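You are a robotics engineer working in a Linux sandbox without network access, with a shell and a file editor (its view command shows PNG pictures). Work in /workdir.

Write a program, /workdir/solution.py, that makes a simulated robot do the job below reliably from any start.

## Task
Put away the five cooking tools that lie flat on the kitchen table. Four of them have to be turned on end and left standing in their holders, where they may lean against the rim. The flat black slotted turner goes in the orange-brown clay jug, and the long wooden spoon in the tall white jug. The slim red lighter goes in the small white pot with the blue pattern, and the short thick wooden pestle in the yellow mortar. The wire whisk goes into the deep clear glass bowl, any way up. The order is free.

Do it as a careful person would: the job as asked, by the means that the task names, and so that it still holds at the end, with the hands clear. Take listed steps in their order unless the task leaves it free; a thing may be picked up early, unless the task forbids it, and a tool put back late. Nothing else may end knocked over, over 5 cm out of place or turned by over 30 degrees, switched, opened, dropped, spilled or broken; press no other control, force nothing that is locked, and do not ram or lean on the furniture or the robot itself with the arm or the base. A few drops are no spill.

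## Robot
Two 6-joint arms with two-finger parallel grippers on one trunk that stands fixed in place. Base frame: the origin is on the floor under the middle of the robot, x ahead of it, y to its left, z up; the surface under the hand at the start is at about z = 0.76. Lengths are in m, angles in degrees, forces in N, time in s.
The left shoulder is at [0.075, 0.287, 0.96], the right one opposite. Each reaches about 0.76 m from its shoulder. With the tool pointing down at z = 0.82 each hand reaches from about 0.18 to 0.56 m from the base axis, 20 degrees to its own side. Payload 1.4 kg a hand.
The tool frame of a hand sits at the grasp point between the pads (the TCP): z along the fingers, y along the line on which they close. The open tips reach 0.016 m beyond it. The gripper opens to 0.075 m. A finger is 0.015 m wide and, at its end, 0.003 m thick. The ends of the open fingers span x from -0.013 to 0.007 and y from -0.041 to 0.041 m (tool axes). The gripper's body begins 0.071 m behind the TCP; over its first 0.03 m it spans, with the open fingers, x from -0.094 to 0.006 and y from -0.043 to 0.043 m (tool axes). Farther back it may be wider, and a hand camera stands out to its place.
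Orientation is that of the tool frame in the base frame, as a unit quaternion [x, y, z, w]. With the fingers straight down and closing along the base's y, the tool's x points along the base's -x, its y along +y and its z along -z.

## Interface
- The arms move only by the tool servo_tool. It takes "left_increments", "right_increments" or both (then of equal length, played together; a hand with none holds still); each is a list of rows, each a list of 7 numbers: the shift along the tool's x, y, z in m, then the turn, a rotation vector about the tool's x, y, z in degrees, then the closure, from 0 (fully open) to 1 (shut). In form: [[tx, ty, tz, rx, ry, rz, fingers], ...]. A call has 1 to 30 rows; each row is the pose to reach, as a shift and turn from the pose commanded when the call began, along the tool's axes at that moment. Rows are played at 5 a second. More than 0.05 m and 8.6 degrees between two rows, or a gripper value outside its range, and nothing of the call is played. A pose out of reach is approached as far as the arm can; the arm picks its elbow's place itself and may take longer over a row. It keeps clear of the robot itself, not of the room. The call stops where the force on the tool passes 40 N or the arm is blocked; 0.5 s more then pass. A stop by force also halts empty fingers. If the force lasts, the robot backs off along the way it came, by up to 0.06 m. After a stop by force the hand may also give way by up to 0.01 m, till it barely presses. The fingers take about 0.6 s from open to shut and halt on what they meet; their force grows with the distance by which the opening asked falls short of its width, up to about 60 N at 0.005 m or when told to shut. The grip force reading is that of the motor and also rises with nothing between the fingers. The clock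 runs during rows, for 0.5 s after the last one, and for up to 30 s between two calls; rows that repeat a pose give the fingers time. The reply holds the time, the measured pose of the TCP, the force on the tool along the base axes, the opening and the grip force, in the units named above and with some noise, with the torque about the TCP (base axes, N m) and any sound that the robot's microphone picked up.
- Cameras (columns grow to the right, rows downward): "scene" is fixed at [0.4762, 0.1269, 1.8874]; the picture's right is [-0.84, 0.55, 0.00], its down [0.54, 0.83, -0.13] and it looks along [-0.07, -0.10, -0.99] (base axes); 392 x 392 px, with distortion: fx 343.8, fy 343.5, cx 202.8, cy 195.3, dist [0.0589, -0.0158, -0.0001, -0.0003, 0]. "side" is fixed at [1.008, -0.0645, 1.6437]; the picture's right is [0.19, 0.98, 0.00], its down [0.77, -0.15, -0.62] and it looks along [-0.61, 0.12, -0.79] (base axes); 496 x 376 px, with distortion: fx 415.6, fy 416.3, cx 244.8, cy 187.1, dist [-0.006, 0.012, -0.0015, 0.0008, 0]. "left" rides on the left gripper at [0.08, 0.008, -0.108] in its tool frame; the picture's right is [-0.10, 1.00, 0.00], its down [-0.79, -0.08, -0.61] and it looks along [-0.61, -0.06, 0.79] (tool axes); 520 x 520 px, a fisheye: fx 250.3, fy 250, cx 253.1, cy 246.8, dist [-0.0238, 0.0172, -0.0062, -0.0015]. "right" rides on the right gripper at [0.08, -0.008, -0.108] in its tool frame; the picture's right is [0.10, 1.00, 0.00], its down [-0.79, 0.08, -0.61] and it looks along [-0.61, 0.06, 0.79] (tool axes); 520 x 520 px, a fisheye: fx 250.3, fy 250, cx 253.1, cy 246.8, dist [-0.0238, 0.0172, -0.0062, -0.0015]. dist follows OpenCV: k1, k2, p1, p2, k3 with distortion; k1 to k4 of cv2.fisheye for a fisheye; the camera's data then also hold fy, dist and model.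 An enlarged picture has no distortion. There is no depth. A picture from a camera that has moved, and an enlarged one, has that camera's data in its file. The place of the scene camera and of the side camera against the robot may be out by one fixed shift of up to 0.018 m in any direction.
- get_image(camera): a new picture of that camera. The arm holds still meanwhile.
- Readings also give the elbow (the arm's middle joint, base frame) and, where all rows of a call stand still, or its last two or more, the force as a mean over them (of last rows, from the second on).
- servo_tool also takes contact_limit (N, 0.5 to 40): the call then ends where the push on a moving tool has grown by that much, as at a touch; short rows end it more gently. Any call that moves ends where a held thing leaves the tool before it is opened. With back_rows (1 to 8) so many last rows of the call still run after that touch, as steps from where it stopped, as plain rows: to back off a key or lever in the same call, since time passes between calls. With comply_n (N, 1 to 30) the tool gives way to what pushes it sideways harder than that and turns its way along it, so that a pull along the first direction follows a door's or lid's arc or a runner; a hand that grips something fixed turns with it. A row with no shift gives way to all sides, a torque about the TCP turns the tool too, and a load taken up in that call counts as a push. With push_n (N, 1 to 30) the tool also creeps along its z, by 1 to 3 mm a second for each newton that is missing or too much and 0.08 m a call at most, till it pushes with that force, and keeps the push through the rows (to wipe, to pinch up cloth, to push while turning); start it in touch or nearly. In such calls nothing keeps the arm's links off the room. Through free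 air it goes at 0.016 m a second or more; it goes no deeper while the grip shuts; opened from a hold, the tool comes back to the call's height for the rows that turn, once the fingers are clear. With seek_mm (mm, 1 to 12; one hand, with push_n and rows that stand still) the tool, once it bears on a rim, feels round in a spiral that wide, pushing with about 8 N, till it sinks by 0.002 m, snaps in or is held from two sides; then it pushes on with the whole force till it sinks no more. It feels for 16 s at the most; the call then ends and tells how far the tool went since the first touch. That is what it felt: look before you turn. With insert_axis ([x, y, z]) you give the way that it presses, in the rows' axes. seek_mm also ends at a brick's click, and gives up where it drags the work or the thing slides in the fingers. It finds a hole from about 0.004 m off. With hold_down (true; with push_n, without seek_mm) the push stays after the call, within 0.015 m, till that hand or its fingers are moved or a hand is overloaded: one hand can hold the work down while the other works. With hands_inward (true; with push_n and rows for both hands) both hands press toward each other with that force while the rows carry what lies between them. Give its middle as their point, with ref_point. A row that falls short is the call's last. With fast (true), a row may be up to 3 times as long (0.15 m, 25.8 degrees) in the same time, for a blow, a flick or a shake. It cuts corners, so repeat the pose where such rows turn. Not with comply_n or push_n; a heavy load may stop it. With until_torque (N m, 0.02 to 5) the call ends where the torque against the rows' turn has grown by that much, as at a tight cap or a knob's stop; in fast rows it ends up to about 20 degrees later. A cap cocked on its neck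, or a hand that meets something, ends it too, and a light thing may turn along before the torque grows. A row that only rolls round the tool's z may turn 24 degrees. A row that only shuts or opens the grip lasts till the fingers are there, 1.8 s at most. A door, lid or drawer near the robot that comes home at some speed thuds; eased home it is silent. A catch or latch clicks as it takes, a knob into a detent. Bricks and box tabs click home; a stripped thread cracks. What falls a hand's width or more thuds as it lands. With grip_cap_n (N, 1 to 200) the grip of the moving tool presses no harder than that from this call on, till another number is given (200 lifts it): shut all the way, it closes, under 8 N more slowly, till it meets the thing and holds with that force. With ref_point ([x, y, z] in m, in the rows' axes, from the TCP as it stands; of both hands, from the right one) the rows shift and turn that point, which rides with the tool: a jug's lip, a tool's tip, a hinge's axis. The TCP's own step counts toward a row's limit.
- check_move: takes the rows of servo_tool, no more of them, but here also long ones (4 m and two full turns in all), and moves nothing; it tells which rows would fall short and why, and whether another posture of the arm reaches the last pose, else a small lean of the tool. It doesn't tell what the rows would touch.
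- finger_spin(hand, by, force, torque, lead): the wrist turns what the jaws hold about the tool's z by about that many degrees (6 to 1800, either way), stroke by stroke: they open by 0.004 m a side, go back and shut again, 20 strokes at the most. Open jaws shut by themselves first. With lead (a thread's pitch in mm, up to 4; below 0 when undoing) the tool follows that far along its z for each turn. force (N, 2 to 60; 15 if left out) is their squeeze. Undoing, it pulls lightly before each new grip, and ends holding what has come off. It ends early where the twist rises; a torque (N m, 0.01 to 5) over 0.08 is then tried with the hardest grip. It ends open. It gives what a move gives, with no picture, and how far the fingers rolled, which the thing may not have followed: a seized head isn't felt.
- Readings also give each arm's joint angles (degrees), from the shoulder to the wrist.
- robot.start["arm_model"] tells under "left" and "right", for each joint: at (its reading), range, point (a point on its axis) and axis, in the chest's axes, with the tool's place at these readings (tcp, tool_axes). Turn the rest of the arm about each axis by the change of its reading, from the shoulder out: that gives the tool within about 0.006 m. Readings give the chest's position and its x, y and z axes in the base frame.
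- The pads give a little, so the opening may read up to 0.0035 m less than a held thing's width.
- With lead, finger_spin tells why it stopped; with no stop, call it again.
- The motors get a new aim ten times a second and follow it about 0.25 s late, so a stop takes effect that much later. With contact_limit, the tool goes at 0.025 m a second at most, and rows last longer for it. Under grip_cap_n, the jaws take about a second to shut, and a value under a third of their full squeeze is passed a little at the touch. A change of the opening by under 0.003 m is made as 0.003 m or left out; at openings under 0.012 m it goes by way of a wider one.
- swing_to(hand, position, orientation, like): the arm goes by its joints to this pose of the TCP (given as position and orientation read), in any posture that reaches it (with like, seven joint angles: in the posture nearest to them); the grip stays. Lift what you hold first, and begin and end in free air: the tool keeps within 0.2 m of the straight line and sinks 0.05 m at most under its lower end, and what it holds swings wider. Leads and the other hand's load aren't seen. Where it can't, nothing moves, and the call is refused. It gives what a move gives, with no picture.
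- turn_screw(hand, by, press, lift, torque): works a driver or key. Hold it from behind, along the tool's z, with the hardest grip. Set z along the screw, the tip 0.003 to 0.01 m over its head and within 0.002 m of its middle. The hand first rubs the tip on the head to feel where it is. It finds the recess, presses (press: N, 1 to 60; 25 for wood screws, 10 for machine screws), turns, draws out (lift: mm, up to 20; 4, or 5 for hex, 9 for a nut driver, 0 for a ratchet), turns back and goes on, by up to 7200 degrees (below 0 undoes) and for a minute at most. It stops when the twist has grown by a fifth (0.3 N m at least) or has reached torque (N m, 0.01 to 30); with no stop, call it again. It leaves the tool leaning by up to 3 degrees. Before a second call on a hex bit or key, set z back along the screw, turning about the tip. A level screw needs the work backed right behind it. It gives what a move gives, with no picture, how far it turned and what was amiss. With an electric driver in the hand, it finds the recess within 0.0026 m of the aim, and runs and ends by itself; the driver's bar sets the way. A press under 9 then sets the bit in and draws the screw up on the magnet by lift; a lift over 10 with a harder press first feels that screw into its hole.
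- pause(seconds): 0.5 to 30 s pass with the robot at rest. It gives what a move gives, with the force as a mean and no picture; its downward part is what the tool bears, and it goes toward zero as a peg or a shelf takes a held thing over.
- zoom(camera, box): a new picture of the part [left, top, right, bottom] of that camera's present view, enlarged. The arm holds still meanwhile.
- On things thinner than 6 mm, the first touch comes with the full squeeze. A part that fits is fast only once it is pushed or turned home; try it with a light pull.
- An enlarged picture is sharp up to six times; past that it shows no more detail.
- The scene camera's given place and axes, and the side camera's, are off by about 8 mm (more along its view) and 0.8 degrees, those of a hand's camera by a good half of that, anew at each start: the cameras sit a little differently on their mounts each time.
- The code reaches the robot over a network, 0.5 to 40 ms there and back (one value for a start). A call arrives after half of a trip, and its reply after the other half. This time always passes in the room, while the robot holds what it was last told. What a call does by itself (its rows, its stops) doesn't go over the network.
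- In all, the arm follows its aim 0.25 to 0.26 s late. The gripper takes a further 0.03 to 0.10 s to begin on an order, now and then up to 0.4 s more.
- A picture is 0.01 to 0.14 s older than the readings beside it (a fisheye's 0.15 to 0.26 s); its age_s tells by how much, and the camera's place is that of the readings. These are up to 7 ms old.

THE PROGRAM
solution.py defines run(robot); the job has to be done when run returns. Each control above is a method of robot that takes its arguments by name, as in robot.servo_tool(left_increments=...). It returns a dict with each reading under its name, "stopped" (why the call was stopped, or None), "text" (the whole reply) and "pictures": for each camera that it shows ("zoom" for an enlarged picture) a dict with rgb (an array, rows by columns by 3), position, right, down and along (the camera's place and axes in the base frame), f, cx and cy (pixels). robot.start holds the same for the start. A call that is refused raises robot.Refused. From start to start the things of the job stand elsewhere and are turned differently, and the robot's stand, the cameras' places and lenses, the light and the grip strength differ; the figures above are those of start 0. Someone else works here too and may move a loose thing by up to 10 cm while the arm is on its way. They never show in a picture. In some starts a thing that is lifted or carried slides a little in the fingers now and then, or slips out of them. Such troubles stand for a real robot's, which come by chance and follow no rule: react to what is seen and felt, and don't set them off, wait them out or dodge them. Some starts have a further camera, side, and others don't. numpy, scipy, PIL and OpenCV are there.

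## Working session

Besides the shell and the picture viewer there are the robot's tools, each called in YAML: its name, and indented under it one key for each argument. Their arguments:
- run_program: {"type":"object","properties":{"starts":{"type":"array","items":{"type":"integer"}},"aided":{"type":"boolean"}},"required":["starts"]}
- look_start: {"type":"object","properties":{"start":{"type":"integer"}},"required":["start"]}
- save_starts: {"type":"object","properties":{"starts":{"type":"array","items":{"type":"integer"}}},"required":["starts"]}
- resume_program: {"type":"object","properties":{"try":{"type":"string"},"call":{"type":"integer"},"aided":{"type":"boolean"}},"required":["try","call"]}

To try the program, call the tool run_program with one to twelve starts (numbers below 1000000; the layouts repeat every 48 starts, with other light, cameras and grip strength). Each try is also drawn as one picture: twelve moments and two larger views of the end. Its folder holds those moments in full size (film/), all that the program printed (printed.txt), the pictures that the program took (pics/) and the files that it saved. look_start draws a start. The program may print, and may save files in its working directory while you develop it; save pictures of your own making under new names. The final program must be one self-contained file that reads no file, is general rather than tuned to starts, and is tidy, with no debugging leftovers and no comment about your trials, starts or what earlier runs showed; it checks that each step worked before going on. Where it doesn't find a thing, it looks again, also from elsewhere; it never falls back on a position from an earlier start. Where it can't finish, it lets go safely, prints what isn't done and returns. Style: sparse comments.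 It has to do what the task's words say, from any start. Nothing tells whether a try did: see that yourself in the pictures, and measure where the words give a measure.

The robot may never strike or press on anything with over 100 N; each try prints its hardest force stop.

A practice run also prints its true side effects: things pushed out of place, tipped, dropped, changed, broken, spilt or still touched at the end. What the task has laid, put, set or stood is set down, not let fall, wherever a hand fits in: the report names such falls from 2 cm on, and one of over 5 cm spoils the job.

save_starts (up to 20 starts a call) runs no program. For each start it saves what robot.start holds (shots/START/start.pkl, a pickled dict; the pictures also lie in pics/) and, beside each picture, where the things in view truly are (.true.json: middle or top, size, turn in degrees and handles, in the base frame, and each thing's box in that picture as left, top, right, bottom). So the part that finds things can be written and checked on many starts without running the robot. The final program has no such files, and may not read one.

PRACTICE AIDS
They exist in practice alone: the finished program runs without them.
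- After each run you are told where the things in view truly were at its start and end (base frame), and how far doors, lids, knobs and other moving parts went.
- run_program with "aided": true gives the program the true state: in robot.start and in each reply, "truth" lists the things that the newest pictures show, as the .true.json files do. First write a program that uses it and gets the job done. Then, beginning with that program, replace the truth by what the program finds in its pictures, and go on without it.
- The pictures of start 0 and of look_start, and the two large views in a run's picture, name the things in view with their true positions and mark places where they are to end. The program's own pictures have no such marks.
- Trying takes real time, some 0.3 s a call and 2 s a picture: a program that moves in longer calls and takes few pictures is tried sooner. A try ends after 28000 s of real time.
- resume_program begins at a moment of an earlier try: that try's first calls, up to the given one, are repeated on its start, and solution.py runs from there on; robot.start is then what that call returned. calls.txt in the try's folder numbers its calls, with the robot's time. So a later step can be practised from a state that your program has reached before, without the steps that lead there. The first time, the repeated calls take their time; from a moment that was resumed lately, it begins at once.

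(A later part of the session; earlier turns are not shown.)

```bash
        self.tours = itertools.cycle([SURVEY[1::2], SURVEY[::2], SURVEY])

    @property
    def things(self):
        return list(self.known.values())

    def planner(self, arm):
        return Planner(arm, self.things + self.cups, self.table, self.misses)

    def travel(self, arm, q):
        arm.follow(self.planner(arm).route(q, max(arm.width, 0.03)))

    def park(self):
        for arm in self.rig.arms:
            if np.abs(arm.q - PARK).max() > 5:
                self.travel(arm, PARK)

    def tour(self, postures):
        """Pictures of the table from both hands."""
        views = []
        for arm in self.rig.arms:
            arm.set_fingers(OPEN)
            for q in postures[self.planner(arm).clearance(postures, OPEN) > 0.03]:
                self.travel(arm, q)
                views.append(self.rig.hand_view(arm))
            self.park()
        return views

    def search(self, name, views, standing=False):
        """Looks for a thing anywhere on the table; if it may be standing, in its holder too."""
        found = [(score / SEEN[name], thing) for score, thing in find(name, views, self.things, self.table)]
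        if standing and HOLDERS.get(name) in self.known:
            holder = self.known[HOLDERS[name]]
            found += [(score / STANDING, tool) for score, tool in find_standing(name, holder, views, self.things)]
        score, thing = max(found, key=lambda pair: pair[0], default=(0, None))
        note("search", name, [s for s, _ in found], thing)
        if score > 1:
            self.known[name] = thing
            self.missing.discard(name)
            if name in HANDLES:
                turn_handle(thing, views, self.things)

    def survey(self):
        """Calibrates cameras and arms on the things that are easy to see, then finds all."""
        rig = self.rig
        for arm in rig.arms:
            arm.follow([PARK])
        fixed = rig.overview()
        above = [view for view in fixed if view.camera == "scene"]
        self.table = Table(above)
        for name in LANDMARKS:
            self.search(name, above)
        hands = self.tour(SURVEY)
        for arm in rig.arms:
            rig.seat_camera(arm, [view for view in hands if view.arm is arm][:4])
        for sigma, blurs in ((spread(4, 12), (6, 4, 2, 1)), (spread(1, 4), (3, 1.5, 1))):
            for view in hands:
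                register(view, self.things, sigma, blurs)
            calibrate(rig, above + hands, self.things)
        if "side" in rig.fixed:
            register_fixed(fixed[len(above):], self.things)
            calibrate(rig, fixed + hands, self.things)
        self.table = Table(fixed + hands)
        for name in SEARCH_ORDER:
            self.search(name, fixed + hands)
        calibrate(rig, fixed + hands, self.things)
        self.cups = [cup for score, cup in find("cup", fixed + hands, self.things, self.table, 4) if score > SEEN["cup"]]
        self.scores = {thing.name: match(thing, fixed, self.things)[0] for thing in self.things}
        note("survey", self.scores, [arm.offsets.x for arm in rig.arms], [cup.middle for cup in self.cups])
        snapshot(self, "survey", fixed + hands)

    def review(self, touched):
        """With the arms parked, checks that everything is in its place, and searches for what isn't."""
        fixed = self.rig.overview()
        note("review", {t.name: match(t, fixed, self.things)[0] for t in self.things})
        snapshot(self, "review", fixed)
        for name, thing in self.known.items():
            if match(thing, fixed, self.things)[0] < 0.7 * self.scores.get(name, STANDING):
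                self.missing.add(name)
        if self.missing:
            hands = self.tour(next(self.tours))
            for view in hands:
                self.align(view)
            snapshot(self, "tour", fixed + hands)
            for name in SEARCH_ORDER:
                if name in self.missing:
                    self.search(name, fixed + hands, name in touched)
        self.scores = {thing.name: match(thing, fixed, self.things)[0] for thing in self.things}

    def align(self, view):
        things = without(self.things, *self.missing)
        register(view, things, spread(0.8, 4), (3, 1.5, 1))
        view.error.sigma = spread(0.6, 4)
        fit([view], things, {}, [view.error], (3, 2, 2))

    def look(self, arm, spot=None):
        """Pictures from the hand and, of a spot, from the fixed cameras. They tell where the hand truly is."""
        view = self.rig.hand_view(arm)
        self.align(view)
        arm.bias = arm.bias @ step(view.error.x)
        note("bias", arm.name, twist_of(arm.bias) * np.r_[[57.3] * 3, [1000] * 3])
        return [view] + [self.rig.zoom(camera, spot, 0.45) for camera in self.rig.fixed if spot is not None]

    def track(self, name, views):
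        """Brings a thing's place up to date from close by, and tells whether it has been moved."""
        snapshot(self, "track " + name, views)
        thing = self.known[name]
        before = thing.skin()
        settle(thing, views, self.things, thing.slack)
        score = resemblance(thing, views, self.things)
        others = [pair for pair in find(name, views, self.things, self.table, 3)
                  if np.linalg.norm(pair[1].middle - thing.middle) < 0.15]
        note("track", name, score, [s for s, _ in others], thing)
        if others and others[0][0] > max(1.3 * score, SEEN[name]):
            score, self.known[name] = others[0]
        if score < 0.5 * SEEN[name]:
            self.missing.add(name)
            raise Trouble(f"the {name} isn't where it was")
        return np.linalg.norm(self.known[name].skin().mean(0) - before.mean(0)) > 0.015

    def check_vessels(self, views):
        """Makes sure that no vessel in these pictures has come to stand somewhere else."""
        for thing in without(self.things, *TOOLS, *self.missing):
            values = np.concatenate([Sight(view, thing, self.things).agreement(blur=1) for view in views])
            note("vessel", thing.name, len(values), values.mean() if len(values) else 0)
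            if len(values) > 40 and values.mean() < 0.5 * SEEN[thing.name]:
                for score, other in find(thing.name, views, self.things, self.table, 3)[:1]:
                    if score > SEEN[thing.name] and 0.015 < np.linalg.norm(other.middle - thing.middle) < 0.15:
                        self.known[thing.name] = other
                        self.missing.add(thing.name)
                        raise Trouble(f"the {thing.name} has been moved")

    def gauge(self, arm, views):
        """Measures how the load lies in the hand."""
        snapshot(self, "gauge " + arm.load.name, views)
        tool = arm.held
        tool.centre = inverse(arm.load.M)[:3, 3]
        settle(tool, views, self.things, spread((5, 4, 1), (7, 1, 2)), 500)
        change = twist_of(inverse(arm.M @ arm.load.M @ pose(tool.centre)) @ tool.M @ pose(tool.centre))
        arm.load = tool.moved(inverse(arm.M) @ tool.M)
        note("gauge", match(tool, views, self.things), change * np.r_[[57.3] * 3, [1000] * 3], arm.held)


class Job(Scene):
    """The steps of the work."""

    def __init__(self, robot):
        super().__init__(robot)
        self.tries, self.touched = dict.fromkeys(HOLDERS, 0), set()

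    def pick(self, arm, name, grip):
        width = self.known[name].width_at(grip[0])
        arm.set_fingers(width + SPARE)
        self.travel(arm, arm.inverse(raised(grip_poses(self.known[name], grip)[0][0], HOVER))[0])
        views = self.look(arm, self.known[name].middle)
        self.check_vessels(views)
        if self.track(name, views):
            self.missing.add(name)
            raise Trouble(f"the {name} has been moved")
        tool, at = self.known[name], self.known[name].axis_at(grip[0])
        M = grip_poses(tool, grip)[0][0]
        try:
            arm.descend(M, (HOVER - 0.005, 0.02))
            if not tool.faint:
                self.look(arm)
            arm.descend(M, (0.008, 0))
            arm.set_fingers(0)
            note("shut", width, arm.read("opening"))
            if not arm.grasping or abs(arm.read("opening") + 0.001 - width) > 0.007:
                raise Trouble(f"the fingers missed the {name}")
        except Trouble:
            self.misses.append(M)
            self.missing.add(name)
            arm.set_fingers(width + SPARE)
            arm.line(raised(arm.M, HOVER))
            raise
        own = inverse(arm.M) @ self.known.pop(name).M
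        arm.load = tool.moved(pose(carry(own, at[None])[0] * [1, 0, 1], axes(own[:3, 0] * [1, 0, 1], -UP)) @ pose(-at))
        self.touched.add(name)
        self.scores.pop(name, None)
        arm.line(raised(arm.M, HOVER))
        self.gauge(arm, self.look(arm, arm.held.middle))

    def let_go(self, arm):
        self.known[arm.load.name], arm.load = arm.held, None
        gap = arm.read("opening")
        for spare in (0.005, SPARE):
            arm.set_fingers(gap + spare)

    def leave(self, arm, name):
        """Draws the open fingers back from a tool, and looks how it stands in its holder."""
        poses = arm.M @ pose(-RETREAT * np.linspace(1, 0.25, 4)[:, None] * UP)
        for M in poses[self.planner(arm).rate(0, [poses], arm.width, name) < np.inf][:1]:
            arm.line(M, 0.05)
        holder = self.known[HOLDERS[name]]
        views = self.look(arm, holder.middle)
        snapshot(self, "leave " + name, views)
        score, self.known[name] = find_standing(name, holder, views, self.things)[0]
        note("standing", score, self.known[name])
        if score < STANDING:
            self.missing.add(name)

    def lay(self, arm):
        """Lays the load down on the table, where it is easy to put away from."""
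        name = arm.load.name
        tool = arm.load.moved(pose(np.r_[arm.held.middle[:2] - arm.load.centre[:2], TABLE]))
        shifts, cost = good_shifts(tool, self.known[HOLDERS[name]], [self.planner(each) for each in self.rig.arms])
        cost = self.planner(arm).rate_on_table(cost, shifts @ tool.M @ inverse(arm.load.M), arm.read("opening"), name)
        note("lay", cost.min(initial=np.inf))
        if cost.min(initial=np.inf) == np.inf:
            raise Trouble(f"there is no room to lay the {name} down")
        T = shifts[cost.argmin()] @ tool.M
        self.travel(arm, arm.inverse(raised(T @ inverse(arm.load.M), HOVER))[0])
        self.gauge(arm, self.look(arm, arm.held.middle))
        arm.descend(T @ inverse(arm.load.M), (HOVER - 0.005, 0.012))
        arm.set_down(T @ inverse(arm.load.M))
        self.let_go(arm)
        self.known[name].M = T
        arm.line(raised(arm.M, HOVER), 0.05)
        self.track(name, self.look(arm, self.known[name].middle))

    def stand(self, arm):
        """Stands the load in its holder."""
        name, holder = arm.load.name, HOLDERS[arm.load.name]
        for attempt in range(5):
            T, depth = self.planner(arm).placing(self.known[holder], 0.05 if attempt else 0.003)
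            above = raised(T @ inverse(arm.load.M), depth)
            if attempt and np.all(np.abs(twist_of(inverse(arm.M) @ above)) < spread(12, 35)):
                break
            self.travel(arm, arm.inverse(above)[0])
            views = self.look(arm, self.known[holder].middle)
            self.track(holder, views)
            self.gauge(arm, views)
        else:
            raise Trouble(f"the {name} doesn't come to rest above the {holder}")
        try:
            arm.line(above)
            arm.descend(T @ inverse(arm.load.M), (depth - 0.01, depth - 0.045, 0.025))
            views = self.look(arm, self.known[holder].middle)
            self.check_vessels(views)
            self.gauge(arm, views)
            arm.descend(T @ inverse(arm.load.M), [0.012])
            arm.set_down(T @ inverse(arm.load.M))
        except Trouble:
            if arm.grasping:
                arm.line(raised(arm.M, above[2, 3] - arm.M[2, 3]))
            raise
        self.let_go(arm)
        self.leave(arm, name)

    def put_away(self, name):
        """Puts a tool in its holder, or shifts it to where that is easier."""
        self.tries[name] += 1
        plan = plan_for(self.known[name], self.known[HOLDERS[name]], [self.planner(arm) for arm in self.rig.arms])
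        note("plan", name, plan.cost, plan.arm and plan.arm.name, plan.grip, plan.stand and plan.stand.foot)
        if plan.cost == np.inf:
            raise Trouble(f"no grip on the {name} is free")
        self.pick(plan.arm, name, plan.grip)
        if plan.stand:
            self.stand(plan.arm)
        else:
            self.lay(plan.arm)

    def clear(self):
        """Empties the hands and takes the arms out of the way."""
        for arm in self.rig.arms:
            if arm.load and arm.grasping:
                self.lay(arm)
            elif arm.load:
                name = arm.load.name
                self.missing.add(name)
                self.let_go(arm)
                self.leave(arm, name)
        self.park()

    def done(self, name):
        return not self.missing & {name, HOLDERS[name]} and self.known[HOLDERS[name]].contains(self.known[name])

    def ready(self, name):
        if self.missing & {name, HOLDERS[name]} or self.done(name) or self.tries[name] >= TRIES:
            return False
        pestle = self.known.get("pestle")
        return not (name == "spoon" and pestle and pestle.lying and overlap(pestle, [self.known[name]]))

    def work(self):
        idle = 0
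        for _ in range(ROUNDS):
            try:
                self.clear()
                self.review(self.touched)
                ready = [name for name in HOLDERS if self.ready(name)]
                idle = 0 if ready else idle + 1
                if ready:
                    self.put_away(min(ready, key=lambda name: self.tries[name] // 3))
                elif not self.missing or idle == 3:
                    return
            except (Trouble, self.rig.robot.Refused) as trouble:
                print("Trying again:", trouble)
        self.clear()


def run(robot):
    job = Job(robot)
    try:
        job.survey()
        job.work()
    except (Trouble, robot.Refused) as trouble:
        print("Giving up:", trouble)
    for name, holder in HOLDERS.items():
        held = any(load.name == name for load in job.rig.loads)
        print(f"The {name} is {'in' if not held and job.done(name) else 'NOT seen in'} the {holder}.")
E
sed -i 's/^import copy$/import copy\nimport itertools/' src/a_base.py
python3 - <<'E'
s=open('/workdir/dev/src/d_rig.py').read()
s=s.replace("        self.robot, self.reply = robot, robot.start\n","        self.robot, self.reply, self.random = robot, robot.start, np.random.default_rng(0)\n")
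open('/workdir/dev/src/d_rig.py','w').write(s)
s=open('/workdir/dev/devtail.py').read()
a=s.index('def snapshot'); b=s.index('class Recorder')
s=s[:a]+'''def snapshot(job, tag, views):
    vs = [dict(picture=v.picture, M=v.M.copy(), screens=v.screens, valid=np.packbits(v.valid > 0), loads=[(t.name, t.M) for t in v.loads],
               arm=v.arm.name if hasattr(v, 'arm') else None) for v in views]
    DEV['events'].append(dict(tag=tag, k=len(DEV['log']), views=vs, known={n: t.M.copy() for n, t in job.known.items()}, missing=set(job.missing),
                              cups=[c.M for c in job.cups], truth=dict(DEV['truth']), table=job.table.__dict__,
                              arms=[dict(M=a.M, q=a.q, load=a.load and (a.load.name, a.load.M), offsets=a.offsets.x.copy(), shift=a.shift.x.copy(), mount=a.mount) for a in job.rig.arms]))


plain_init = View.__init__


def keeping_init(self, picture, *args):
    self.picture = picture
    plain_init(self, picture, *args)


View.__init__ = keeping_init


'''+s[b:]
s=s.replace("DEV = dict(log=[],","DEV = dict(log=[], events=[],")
s=s.replace("pickle.dump((recorder.start, DEV['log']), open('log.pkl', 'wb'))","pickle.dump((recorder.start, DEV['log'], DEV['events']), open('log.pkl', 'wb'))\n            open('notes.txt', 'w').write('\\n'.join(NOTES) + '\\n')")
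s=s.replace('''    print(f"#{len(DEV['log'])} c{time.process_time() - DEV['t0']:.0f}", *[fmt(a) for a in args], flush=True)''','''    NOTES.append(' '.join([f"#{len(DEV['log'])} c{time.process_time() - DEV['t0']:.0f}", *[fmt(a) for a in args]]))
    if DEV['out'] != '.': real_print(NOTES[-1])


NOTES, real_print = [], print


def print(*args, **k):
    NOTES.append(f"#{len(DEV['log'])} PRINT " + ' '.join(map(str, args)))
    if not str(args[0]).startswith('The ') or 'NOT' in args[0]: real_print(f"#{len(DEV['log'])}", *args)''')
s=s.replace("            if out.get('stopped'): note('STOPPED', out['stopped'])\n","            if out.get('stopped'): note('STOPPED', out['stopped'])\n            for line in out.get('text', '').split('\\n'):\n                if line and (' leant ' in line or not line.startswith(('left', 'right', 'time', 'chest', 'zoom', 'picture'))) and name in ('servo_tool', 'pause'): note('TEXT', line)\n")
open('/workdir/dev/devtail.py','w').write(s)
s=open('/workdir/dev/common.py').read()
s=s.replace("    return pickle.load(open(f'/workdir/runs/{name}/log.pkl','rb'))","    return pickle.load(open(f'/workdir/runs/{name}/log.pkl','rb'))[:2]")
open('/workdir/dev/common.py','w').write(s)
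E
cat > t24.py <<'E'
from t22 import *
def note(*a): pass
import dv; dv.note=note
class FT:
    def __init__(s,W): s.x=min(W['turner'].balls()[0][:,0].min(),W['spoon'].balls()[0][:,0].min(),W['pestle'].balls()[0][:,0].min())-0.02
    def inset(s,p): return np.minimum(p[...,0]-s.x,0.46-p[...,1])
    def bare(s,p): return s.inset(p)
if __name__=='__main__':
  for i in range(int(sys.argv[1]),48,2):
    W=world(i); o=f'{i:2d}'; t0=time.time(); tb=FT(W)
    for n in HOLDERS:
        for rep in range(3):
            Ps=[Planner(a,list(W.values()),tb,[]) for a in rig.arms]; holder=W[HOLDERS[n]]
            p=plan_for(W[n],holder,Ps)
            if p.arm is None or p.cost==np.inf: o+=f' {n[:3]} NONE'; break
            P=Ps[p.arm.name=='right']; G=grip_poses(W[n],p.grip)[0][0]
            room=P.clearance(p.arm.inverse(G[None])[0],W[n].width_at(p.grip[0])+SPARE,None,n,True)[0]
            o+=f' {n[:2]} {p.arm.name[0]}{p.cost:.1f}'+(f'(s{p.grip[0]*1000:.0f},t{np.degrees(p.grip[1]):.0f},r{np.degrees(p.grip[2]):.0f},{room*1000:.0f}mm)' if p.cost>3.5 else '')+('>' if p.stand is None else '' if p.stand.foot==0 else '^')
            load=W[n].moved(inverse(G)@W[n].M)
            if p.stand is None:
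                sh,c=good_shifts(W[n],holder,Ps); c=P.rate_on_table(c,sh@G,0.024,n); W[n]=W[n].moved(sh[c.argmin()]@W[n].M); continue
            pl=P.placings(W[n],holder,p.stand)
            W[n]=W[n].moved(pl[0][P.rate_placings(load,pl).argmin()]); break
    print(o,round(time.time()-t0),flush=True)
E
export OMP_NUM_THREADS=1; python3 build.py; (python3 t24.py 0 > /tmp/p0.txt & python3 t24.py 1 > /tmp/p1.txt; wait); sort -n /tmp/p0.txt /tmp/p1.txt
```

```text
1656 lines
 0 pe r3.4 wh l0.3 li l5.7(s35,t20,r0,17mm)> li l0.7 sp r0.0 tu l0.2 5
 1 pe r4.8(s145,t-40,r0,15mm) wh l1.9 li l9.5(s14,t30,r8,13mm)^ sp r0.5 tu l1.1 3
 2 pe r3.0 wh l0.9 li l6.3(s75,t30,r0,20mm)> li l0.7 sp r0.1 tu l0.0 5
 3 pe r1.3 wh l1.3 li l6.6(s14,t0,r8,15mm)^ sp r0.1 tu l0.2 3
 4 pe r3.2 wh l0.4 li l4.4(s55,t20,r0,34mm)> li l0.7 sp r0.3 tu l0.0 6
 5 pe r2.7 wh l1.1 li l7.7(s35,t20,r8,28mm)> li l0.7 sp r0.2 tu l0.1 5
 6 pe r4.8(s55,t-10,r-8,23mm)> pe r0.1 wh l0.9 li r7.7(s55,t-30,r0,11mm)> li l0.7 sp r0.4 tu l0.0 6
 7 pe r3.1 wh l2.9 li l6.0(s14,t30,r0,10mm)^ sp r1.1 tu l0.4 3
 8 pe r2.7 wh l1.1 li l8.5(s35,t30,r8,22mm)> li l0.7 sp r0.3 tu l0.5 4
 9 pe r4.8(s145,t-10,r16,11mm) wh l1.8 li r9.5(s118,t-30,r8,7mm) sp r0.3 tu l0.6 3
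10 pe r2.7 wh l1.6 li l6.6(s75,t40,r0,22mm)> li l0.7 sp r0.7 tu l1.0 5
11 pe r3.1 wh l2.5 li l6.0(s14,t30,r0,10mm)^ sp r0.2 tu l0.3 3
12 pe r2.7 wh l3.6(s105,t0,r-8,20mm) li l9.8(s14,t30,r8,12mm)^ sp r5.2(s198,t0,r0,26mm) tu l1.1 4
13 pe r2.7 wh l2.6 li r4.0(s118,t0,r8,19mm) sp r0.5 tu l0.4 2
14 pe r3.1 wh l1.1 li l6.2(s14,t30,r0,10mm)^ sp r0.8 tu l0.4 3
15 pe r2.7 wh l0.7 li l4.7(s55,t20,r0,21mm)> li l0.7 sp r0.1 tu l0.1 5
16 pe r2.7 wh l2.7 li l7.7(s35,t20,r8,25mm)> li l0.7 sp r1.7 tu l0.4 5
17 pe r2.5 wh l1.4 li r8.9(s118,t-20,r8,10mm) sp r0.2 tu l0.2 2
18 pe r3.7(s145,t-40,r-8,17mm) wh l2.3 li l8.2(s14,t30,r0,8mm)^ sp r0.5 tu l1.1 4
19 pe r2.4 wh l0.5 li l9.5(s105,t30,r8,17mm)> li l0.8 sp r0.1 tu l0.1 4
20 pe r4.8(s55,t-10,r-8,22mm)> pe r0.1 wh l5.5(s90,t10,r0,25mm) li l7.2(s14,t30,r0,7mm)^ sp r0.0 tu l0.3 5
21 pe r3.3 wh l0.4 li l5.0(s14,t30,r0,18mm)^ sp r0.1 tu l0.3 3
22 pe r3.2 wh l1.0 li l8.6(s55,t30,r8,29mm)> li l0.7 sp r0.1 tu l0.4 6
23 pe r4.7(s145,t-30,r-16,19mm) wh l0.9 li l8.3(s55,t20,r8,22mm)> li l0.7 sp r0.0 tu l0.1 4
24 pe r3.0 wh l0.2 li l8.6(s75,t20,r8,19mm)> li l0.7 sp r0.0 tu l0.0 5
25 pe r2.7 wh l0.5 li l5.0(s55,t20,r0,19mm)> li l0.8 sp r0.1 tu l0.5 5
26 pe r3.0 wh l0.8 li l7.8(s55,t20,r8,27mm)> li l0.7 sp r0.1 tu l0.2 4
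27 pe r3.0 wh l1.3 li l5.0(s35,t10,r0,19mm)> li l0.7 sp r0.1 tu l0.2 5
28 pe r2.7 wh l1.4 li l7.3(s14,t20,r8,16mm)^ sp r0.7 tu l1.7 3
29 pe r2.7 wh l0.9 li l5.3(s35,t10,r0,19mm)> li l0.7 sp r0.1 tu l0.0 5
30 pe r2.4 wh l1.8 li l6.2(s55,t40,r0,30mm)> li l0.8 sp r0.6 tu l0.2 5
31 pe r2.7 wh l0.9 li l7.8(s55,t30,r8,25mm)> li l0.7 sp r0.2 tu l0.5 4
32 pe r2.7 wh l1.9 li l7.9(s55,t20,r8,30mm)> li l0.7 sp r0.6 tu l0.0 4
33 pe r2.7 wh l0.7 li l8.8(s55,t20,r8,17mm)> li l0.7 sp r0.3 tu l0.3 4
34 pe r2.7 wh l0.9 li r7.5(s118,t-30,r0,10mm) sp r0.2 tu l0.4 3
35 pe r3.3 wh l1.8 li l4.6(s14,t20,r0,12mm)^ sp r0.4 tu l0.8 3
36 pe r2.7 wh l0.6 li l4.7(s55,t20,r0,21mm)> li l0.7 sp r0.0 tu l0.2 4
37 pe r2.7 wh l1.1 li r7.6(s35,t-20,r0,19mm)> li r0.9 sp r0.3 tu l0.3 4
38 pe r2.8 wh l0.8 li l7.2(s14,t20,r0,12mm)^ sp r0.6 tu l0.4 3
39 pe r4.7(s145,t-20,r0,15mm) wh l4.0(s90,t10,r-8,28mm) li l8.3(s55,t20,r8,21mm)> li l0.7 sp r0.1 tu l0.3 5
40 pe r2.7 wh l5.8(s90,t0,r0,27mm) li r12.1(s118,t-40,r8,4mm) sp r2.8 tu l1.1 4
41 pe r0.7 wh l0.4 li l5.4(s35,t10,r0,19mm)> li l0.7 sp r0.1 tu l0.1 5
42 pe r4.5(s145,t-20,r0,15mm) wh l5.6(s90,t10,r0,26mm) li l11.0(s105,t30,r8,16mm)> li l0.7 sp r0.1 tu l0.2 4
43 pe r2.7 wh l2.3 li r7.0(s118,t0,r8,14mm) sp r1.2 tu l0.4 3
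44 pe r2.9 wh l0.4 li l7.9(s55,t20,r0,9mm)> li l0.8 sp r0.9 tu l0.0 5
45 pe r5.0(s145,t-50,r0,15mm) wh l1.4 li r4.0(s118,t0,r8,19mm) sp r1.2 tu l0.5 2
46 pe r4.4(s145,t-20,r-16,19mm) wh l1.2 li l5.3(s14,t20,r0,10mm)^ sp r0.6 tu l0.6 3
47 pe r2.9 wh l5.4(s90,t10,r0,24mm) li l7.9(s35,t20,r8,24mm)> li l0.9 sp r0.1 tu l0.4 5
```

run_program:
  starts: [192,198,201,204]
  aided: true

```text
start 192: the program ran to its end; ended at 513 s after 426 calls; force stops 0; side effects: none; picture: runs/009_start192/film.png
truly, at the start (base frame, m): pestle middle [0.366, -0.302, 0.783], turned -84.0 degrees; mortar top [0.68, -0.262, 0.774], turned 76.0 degrees; turner middle [0.3, 0.203, 0.77], turned 94.0 degrees; clay jug top [0.597, 0.117, 0.765], turned 176.0 degrees; wooden spoon middle [0.353, -0.18, 0.77], turned -91.0 degrees; milk jug top [0.592, -0.045, 0.765], turned -90.0 degrees; lighter middle [0.495, 0.017, 0.766], turned 0.0 degrees; lighter pot top [0.45, -0.149, 0.765], turned -119.0 degrees; whisk middle [0.438, 0.283, 0.787], turned 94.0 degrees; glass bowl middle [0.588, 0.332, 0.796], turned -178.0 degrees; blue and white pot middle [0.45, -0.149, 0.808], turned -119.0 degrees; milk jug middle [0.592, -0.058, 0.835], turned -90.0 degrees; clay jug middle [0.596, 0.101, 0.843], turned 176.0 degrees; water glass middle [0.59, -0.4, 0.808], turned -90.0 degrees
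truly, at the end (base frame, m): pestle middle [0.711, -0.291, 0.849], turned 122.0 degrees; mortar top [0.68, -0.262, 0.774], turned 76.0 degrees; turner middle [0.632, 0.086, 0.908], turned -46.0 degrees; clay jug top [0.597, 0.117, 0.765], turned 177.0 degrees; wooden spoon middle [0.618, -0.043, 0.903], turned 11.0 degrees; milk jug top [0.592, -0.045, 0.765], turned -90.0 degrees; lighter middle [0.462, -0.166, 0.829], turned 19.0 degrees; lighter pot top [0.45, -0.149, 0.765], turned -119.0 degrees; whisk middle [0.588, 0.406, 0.846], turned 90.0 degrees; glass bowl middle [0.588, 0.332, 0.796], turned -178.0 degrees
#80 Trying again: the pestle can't be brought into the mortar as it is held

start 198: the program ran to its end; ended at 636 s after 497 calls; force stops 0; side effects: none; picture: runs/009_start198/film.png
truly, at the start (base frame, m): pestle middle [0.307, -0.28, 0.783], turned -95.0 degrees; mortar top [0.554, -0.302, 0.774], turned -106.0 degrees; turner middle [0.306, 0.227, 0.77], turned 86.0 degrees; wooden spoon middle [0.316, -0.158, 0.77], turned -102.0 degrees; lighter middle [0.495, -0.033, 0.766], turned 0.0 degrees; lighter pot top [0.42, -0.101, 0.765], turned -2.0 degrees; whisk middle [0.471, 0.22, 0.787], turned -81.0 degrees; glass bowl middle [0.659, 0.296, 0.796], turned 98.0 degrees; blue and white pot middle [0.42, -0.101, 0.808], turned -2.0 degrees; milk jug middle [0.606, -0.126, 0.835], turned -60.0 degrees; mortar middle [0.554, -0.302, 0.804], turned -106.0 degrees; clay jug middle [0.626, 0.04, 0.843], turned -90.0 degrees
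truly, at the end (base frame, m): pestle middle [0.56, -0.349, 0.857], turned 131.0 degrees; mortar top [0.554, -0.302, 0.774], turned -106.0 degrees; turner middle [0.641, 0.007, 0.908], turned -49.0 degrees; wooden spoon middle [0.626, -0.112, 0.903], turned 4.0 degrees; milk jug top [0.6, -0.115, 0.765], turned -60.0 degrees; lighter middle [0.437, -0.088, 0.83], turned 137.0 degrees; lighter pot top [0.42, -0.101, 0.765], turned -2.0 degrees; whisk middle [0.716, 0.248, 0.846], turned -45.0 degrees; glass bowl middle [0.659, 0.296, 0.796], turned 98.0 degrees
#199 Trying again: the whisk has been moved

start 201: the program ran to its end; ended at 998 s after 681 calls; force stops 0; side effects: none; picture: runs/009_start201/film.png
truly, at the start (base frame, m): pestle middle [0.579, -0.184, 0.783], turned 9.0 degrees; mortar top [0.701, -0.249, 0.774], turned -83.0 degrees; turner middle [0.43, 0.18, 0.77], turned -90.0 degrees; clay jug top [0.685, 0.082, 0.765], turned -2.0 degrees; wooden spoon middle [0.458, -0.21, 0.77], turned 5.0 degrees; milk jug top [0.7, -0.056, 0.765], turned -18.0 degrees; lighter middle [0.595, 0.017, 0.766], turned 0.0 degrees; lighter pot top [0.494, -0.055, 0.765], turned 151.0 degrees; whisk middle [0.53, 0.25, 0.787], turned -90.0 degrees; glass bowl middle [0.691, 0.369, 0.796], turned 105.0 degrees; blue and white pot middle [0.494, -0.055, 0.808], turned 151.0 degrees
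truly, at the end (base frame, m): pestle middle [0.714, -0.295, 0.858], turned 79.0 degrees; mortar top [0.701, -0.249, 0.774], turned -83.0 degrees; turner middle [0.427, 0.25, 0.77], turned -110.0 degrees; clay jug top [0.685, 0.082, 0.765], turned -2.0 degrees; wooden spoon middle [0.726, -0.048, 0.904], turned 31.0 degrees; milk jug top [0.7, -0.056, 0.765], turned -18.0 degrees; lighter middle [0.515, -0.056, 0.829], turned 81.0 degrees; whisk middle [0.53, 0.25, 0.787], turned -90.0 degrees; glass bowl middle [0.691, 0.369, 0.796], turned 105.0 degrees
#121 Trying again: the fingers missed the whisk
#167 Trying again: the fingers missed the whisk
#213 Trying again: the fingers missed the whisk
#369 Trying again: the turner isn't where it was
#415 Trying again: the fingers missed the whisk
#461 Trying again: the fingers missed the whisk
#525 Trying again: the fingers missed the whisk
#572 Trying again: the fingers missed the whisk
#681 The whisk is NOT seen in the bowl.
#681 The turner is NOT seen in the clay jug.

start 204: the program ran to its end; ended at 827 s after 674 calls; force stops 0; side effects: none; picture: runs/009_start204/film.png
truly, at the start (base frame, m): pestle middle [0.466, -0.302, 0.783], turned -84.0 degrees; mortar top [0.646, -0.26, 0.774], turned -88.0 degrees; turner middle [0.43, 0.18, 0.77], turned -90.0 degrees; clay jug top [0.71, 0.09, 0.765], turned -90.0 degrees; wooden spoon middle [0.453, -0.18, 0.77], turned -91.0 degrees; milk jug top [0.751, -0.11, 0.765], turned 32.0 degrees; lighter middle [0.595, 0.017, 0.766], turned 0.0 degrees; lighter pot top [0.592, -0.112, 0.765], turned -75.0 degrees; whisk middle [0.54, 0.125, 0.787], turned 91.0 degrees; glass bowl middle [0.7, 0.27, 0.796], turned -90.0 degrees
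truly, at the end (base frame, m): pestle middle [0.625, -0.222, 0.851], turned -177.0 degrees; mortar top [0.646, -0.26, 0.774], turned -88.0 degrees; turner middle [0.668, 0.101, 0.923], turned 150.0 degrees; clay jug top [0.71, 0.09, 0.765], turned -90.0 degrees; wooden spoon middle [0.486, -0.266, 0.768], turned -90.0 degrees; milk jug top [0.751, -0.11, 0.765], turned 32.0 degrees; lighter middle [0.585, -0.113, 0.823], turned -99.0 degrees; lighter pot top [0.591, -0.113, 0.765], turned -78.0 degrees; whisk middle [0.709, 0.345, 0.847], turned 91.0 degrees; glass bowl middle [0.7, 0.27, 0.796], turned -90.0 degrees
#254 Trying again: the spoon can't be brought into the white jug as it is held
#323 Trying again: something is in the way of the right arm
#366 Trying again: the spoon can't be brought into the white jug as it is held
#493 Trying again: the spoon can't be brought into the white jug as it is held
#535 Trying again: the spoon can't be brought into the white jug as it is held
#579 Trying again: the right arm fell short
#618 Trying again: the right arm stopped: stopped in row 4 (right hand): the held thing left the tool; the commanded pose is now the measured one
#674 The spoon is NOT seen in the white jug.
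```

View /workdir/runs/009_start192/film.png

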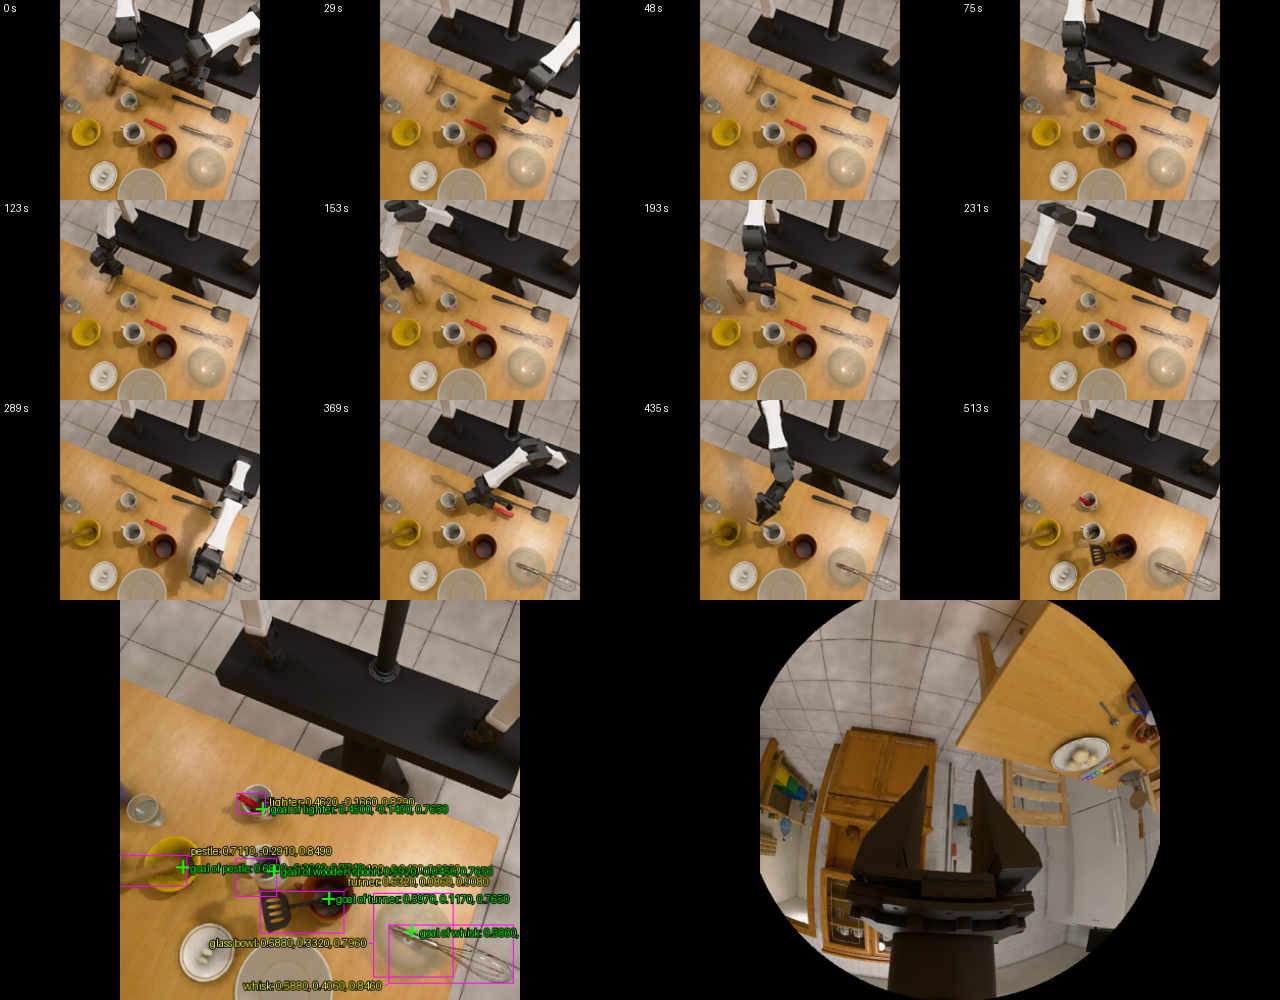

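```bash
cd /workdir/runs; grep -v -E " (descend|vessel|route|bias) " 009_start192/notes.txt | sed -n '16,200p' | cut -c1-210
```

```text
#50 c81 survey morta=0.528 clay =0.453 turne=0.542 light=0.446 whisk=0.443 white=0.395 pot=0.491 bowl=0.338 spoon=0.369 pestl=0.278 ([-0.6  2.  -2.6  3.8 -0.1  0.3] [ 1.167 -0.11  -0.608 -1.11   1.723  0.993]) 
#58 c81 review morta=0.530 clay =0.452 turne=0.544 light=0.450 whisk=0.435 white=0.396 pot=0.490 bowl=0.341 spoon=0.373 pestl=0.281
#58 c82 plan pestle 3.693 right [ 0.145 -0.349 -0.14   1.     2.   ] 0
#64 c84 track pestle 0.236 (0.279 0.135 0.096) [pestle mid [ 0.373 -0.3    0.777] x [-0.996 -0.092 -0.   ] err [ 7  2 -6] true yaw -84.0 tilt 87]
#69 c85 shut 0.023 0.023
#74 c85 gauge (0.384 220) [12.4 -2.3  1.2  1.3 -0.4  3.4] [pestle mid [ 0.358 -0.302  0.824] x [-0.992 -0.102  0.069] err [ 1  1 -5] true yaw -83.0 tilt 85]
#74 c85 placing 2.343
#80 c87 track mortar 0.438 (0.435) [mortar mid [ 0.683 -0.257  0.846] x [0.996 0.094 0.   ]]
#80 c87 gauge (0.244 282) [ -1.1   3.3   2.9 -16.7  -1.2   3.5] [pestle mid [ 0.658 -0.276  0.94 ] x [-0.184 -0.279  0.943] err [  7   6 -12] true yaw 58.0 tilt 22]
#80 c87 placing inf
#80 PRINT Trying again: the pestle can't be brought into the mortar as it is held
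#80 c87 lay 0.668
#85 c88 gauge (0.431 204) [-6.9 -4.2 -2.8 14.8 -0.3  0.8] [pestle mid [ 0.468 -0.371  0.835] x [-0.54  -0.837  0.087] err [ 3  4 -4] true yaw -33.0 tilt 85]
#97 c90 track pestle 0.201 (0.141 0.101 0.096) [pestle mid [ 0.467 -0.365  0.773] x [-0.502 -0.865 -0.007] err [ 2  0 -3] true yaw -33.0 tilt 92]
#106 c91 review morta=0.486 clay =0.451 turne=0.544 light=0.448 whisk=0.438 white=0.398 pot=0.489 bowl=0.334 spoon=0.134 pestl=0.354
#128 c98 search spoon (2.305 1.531 1.461 1.307 1.195 0.119) [spoon mid [ 0.358 -0.181  0.769] x [-0.053 -0.999 -0.004] err [ 1 -1  1] true yaw -94.0 tilt 13]
#128 c98 plan pestle 0.057 right [ 0.13  0.    0.   -1.    0.  ] 0
#134 c100 track pestle 0.196 (0.228 0.196 0.087) [pestle mid [ 0.468 -0.362  0.77 ] x [-0.517 -0.856 -0.01 ] err [ 3  3 -6] true yaw -33.0 tilt 92]
#139 c100 shut 0.023 0.023
#144 c100 gauge (0.345 274) [-11.   -3.1   0.3  -0.4  -1.    2.7] [pestle mid [ 0.458 -0.357  0.812] x [-0.507 -0.86   0.053] err [ 3  1 -2] true yaw -32.0 tilt 89]
#144 c100 placing 0.257
#149 c101 track mortar 0.384 (0.380 0.082) [mortar mid [ 0.682 -0.26   0.846] x [0.986 0.167 0.   ]]
#149 c102 gauge (0.160 269) [ 5.3  2.9 -0.8 -8.9  2.2  3. ] [pestle mid [ 0.697 -0.278  0.955] x [ 0.303 -0.271  0.914] err [ 3 10 -1] true yaw 121.0 tilt 21]
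#149 c102 placing 0.443
#157 c102 gauge (0.246 179) [  4.4 -10.7  -0.5  -2.9  -1.7   4.3] [pestle mid [ 0.708 -0.286  0.878] x [ 0.083 -0.278  0.957] err [ 8  6 -5] true yaw 116.0 tilt 19]
#168 c103 standing 0.356 [pestle mid [ 0.716 -0.289  0.849] x [ 0.522 -0.293  0.801] err [5 2 0] true yaw 122.0 tilt 41]
#177 c103 review morta=0.446 clay =0.452 turne=0.544 light=0.445 whisk=0.440 white=0.395 pot=0.489 bowl=0.340 spoon=0.363 pestl=0.287
#177 c104 plan whisk 0.359 left [ 0.105 -0.175  0.     1.     0.   ] 0
#183 c106 track whisk 0.400 (0.403 0.308) [whisk mid [0.436 0.283 0.781] x [-0.093  0.996 -0.001] err [-2  0 -6] true yaw 94.0 tilt 0]
#190 c106 shut 0.021 0.019
#195 c106 gauge (0.424 186) [ 9.7 -0.3  0.1  1.2 -0.6 -2.3] [whisk mid [0.43  0.286 0.826] x [-0.091  0.996  0.017] err [-3  2 -7] true yaw 94.0 tilt 2]
#195 c106 placing 0.203
#200 c107 track bowl 0.380 (0.380 0.097 0.073) [bowl mid [0.583 0.334 0.831] x [ 0.999 -0.035  0.   ]]
#200 c108 gauge (0.456 155) [-1.9 -2.5  0.5 -3.9  0.8  1.7] [whisk mid [0.584 0.403 0.938] x [-0.03   0.888  0.459] err [-3  3 -5] true yaw 91.0 tilt 28]
#200 c108 placing 0.860
#208 c108 gauge (0.472 172) [-4.8  2.9  0.9 -0.4 -0.9 -0.1] [whisk mid [0.583 0.408 0.881] x [-0.01   0.92   0.391] err [-4  5 -5] true yaw 88.0 tilt 26]
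#218 c109 standing 0.471 [whisk mid [0.585 0.409 0.84 ] x [-0.042  0.899  0.436] err [-3  3 -6] true yaw 90.0 tilt 25]
#227 c110 review morta=0.449 clay =0.448 turne=0.544 light=0.447 white=0.395 pot=0.488 bowl=0.346 spoon=0.364 pestl=0.274 whisk=0.480
#227 c112 plan lighter 6.064 left [ 0.035  0.349  0.    -1.     1.   ] None
#233 c115 track lighter 0.435 (0.439 0.285 0.133) [lighter mid [0.494 0.017 0.767] x [ 0.015 -1.     0.001] err [-1  0  1] true yaw 0.0 tilt 90]
#240 c115 shut 0.023 0.021
#245 c116 gauge (0.401 167) [-2.172  0.09  -0.796  1.976  0.714 -0.27 ] [lighter mid [0.493 0.018 0.807] x [ 0.    -1.    -0.016] err [-1  0 -1] true yaw -1.0 tilt 91]
#245 c117 lay 1.098
#250 c119 gauge (0.417 192) [-2.616  0.521 -0.447 -0.354 -0.65   0.816] [lighter mid [0.381 0.125 0.833] x [-0.018 -1.    -0.01 ] err [-2  1 -1] true yaw -1.0 tilt 90]
#263 c120 track lighter 0.492 (0.496 0.359 0.218) [lighter mid [0.38  0.121 0.766] x [-0.004 -1.    -0.004] err [-2  1  0] true yaw 0.0 tilt 90]
#272 c121 review morta=0.449 clay =0.449 turne=0.543 white=0.387 pot=0.489 bowl=0.342 spoon=0.362 pestl=0.281 whisk=0.483 light=0.599
#272 c122 plan lighter 0.734 left [ 0.118  0.     0.    -1.     1.   ] 0
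#278 c124 track lighter 0.594 (0.598 0.455 0.378) [lighter mid [0.38  0.121 0.766] x [ 0.005 -1.    -0.001] err [-2  1  0] true yaw 0.0 tilt 90]
#285 c125 shut 0.019 0.017
#290 c125 gauge (0.581 319) [-1.7  1.1 -1.4  0.6 -0.5 -4.5] [lighter mid [0.378 0.122 0.811] x [-0.017 -0.999 -0.038] err [-2  1 -1] true yaw -1.0 tilt 91]
#290 c125 placing 0.718
#295 c127 track pot 0.245 (0.245) [pot mid [ 0.45  -0.148  0.856] x [ 1.    -0.017 -0.   ]]
#295 c127 gauge (0.297 308) [ 9.2  0.4  0.8 -1.7 -2.   3.2] [lighter mid [ 0.445 -0.152  0.952] x [ 0.002 -0.192  0.981] err [ 1 -1  0] true yaw 1.0 tilt 10]
#295 c127 placing 0.749
#303 c128 gauge (0.291 161) [-5.  -0.4 -0.4 -0.4  0.5  2.1] [lighter mid [ 0.451 -0.152  0.86 ] x [-0.026 -0.181  0.983] err [-1  1  0] true yaw 7.0 tilt 10]
#314 c131 standing 0.140 [lighter mid [ 0.462 -0.163  0.833] x [ 0.132 -0.344  0.93 ] err [0 3 4] true yaw 19.0 tilt 20]
#324 c132 review morta=0.445 clay =0.450 turne=0.545 white=0.387 pot=0.442 bowl=0.339 spoon=0.361 pestl=0.273 whisk=0.484 light=0.456
#324 c132 plan spoon 0.001 right [ 0.185  0.     0.    -1.     0.   ] 0
#330 c135 track spoon 0.447 (0.454 0.351 0.344) [spoon mid [ 0.359 -0.181  0.769] x [-0.052 -0.999 -0.003] err [ 2 -1  1] true yaw -94.0 tilt 13]
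#335 c135 shut 0.010 0.009
#340 c136 gauge (0.409 228) [ 4.5 -1.4  0.8  2.2 -0.3 -3. ] [spoon mid [ 0.349 -0.183  0.815] x [-0.038 -0.999  0.024] err [ 1 -3 -2] true yaw -93.0 tilt 6]
#340 c136 placing 0.281
#346 c137 track white jug 0.402 (0.330 0.060) [white jug mid [ 0.591 -0.043  0.912] x [ 0.039 -0.999  0.   ]]
#346 c137 gauge (0.383 256) [ 3.4  1.4 -1.7 -0.2 -1.5  4.1] [spoon mid [ 0.601 -0.04   1.082] x [ 0.192 -0.015  0.981] err [-1  6  6] true yaw -1.0 tilt 80]
#346 c137 placing 0.242
#354 c138 gauge (0.343 155) [-4.8 -1.1 -1.1 -1.   0.1  0.3] [spoon mid [ 0.608 -0.044  0.938] x [ 0.137 -0.02   0.99 ] err [0 5 3] true yaw 5.0 tilt 82]
#364 c140 standing 0.334 [spoon mid [ 0.619 -0.039  0.904] x [0.363 0.081 0.928] err [1 4 1] true yaw 11.0 tilt 68]
#373 c141 review morta=0.451 clay =0.447 turne=0.540 white=0.388 pot=0.447 bowl=0.347 pestl=0.268 whisk=0.483 light=0.451 spoon=0.368
#373 c141 plan turner 0.250 left [ 0.195  0.     0.    -1.     0.   ] 0
#379 c144 track turner 0.588 (0.588 0.508 0.220) [turner mid [0.296 0.202 0.774] x [-0.073  0.997  0.004] err [-4 -1  4] true yaw 94.0 tilt 0]
#386 c144 shut 0.009 0.009
#391 c144 gauge (0.627 250) [ 2.609 -1.173  0.636 -1.662 -1.146 -1.388] [turner mid [0.292 0.201 0.825] x [-0.083  0.996  0.028] err [-4 -2  5] true yaw 94.0 tilt 0]
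#391 c144 placing 0.495
#397 c146 track clay jug 0.393 (0.331 0.019 0.018) [clay jug mid [0.594 0.119 0.926] x [ 0.184 -0.983  0.   ]]
#397 c147 gauge (0.249 234) [-1.6 -0.5  0.6 10.1 -2.4  2.8] [turner mid [0.601 0.108 1.126] x [ 0.163 -0.142  0.976] err [-4  3 10] true yaw -45.0 tilt 77]
#397 c147 placing 1.071
#405 c147 gauge (0.302 174) [ -0.7   0.3  -1.  -10.2   1.6   0. ] [turner mid [0.605 0.104 0.958] x [ 0.114 -0.158  0.981] err [-5  3 -1] true yaw -53.0 tilt 78]
#417 c149 standing 0.270 [turner mid [0.626 0.093 0.911] x [ 0.366 -0.378  0.851] err [-6  7  3] true yaw -46.0 tilt 59]
#426 c150 review morta=0.446 clay =0.334 white=0.391 pot=0.447 bowl=0.342 pestl=0.280 whisk=0.500 light=0.454 spoon=0.366 turne=0.371
#426 PRINT The pestle is in the mortar.
#426 PRINT The whisk is in the bowl.
#426 PRINT The lighter is in the pot.
#426 PRINT The spoon is in the white jug.
#426 PRINT The turner is in the clay jug.
#426 c150 end
```

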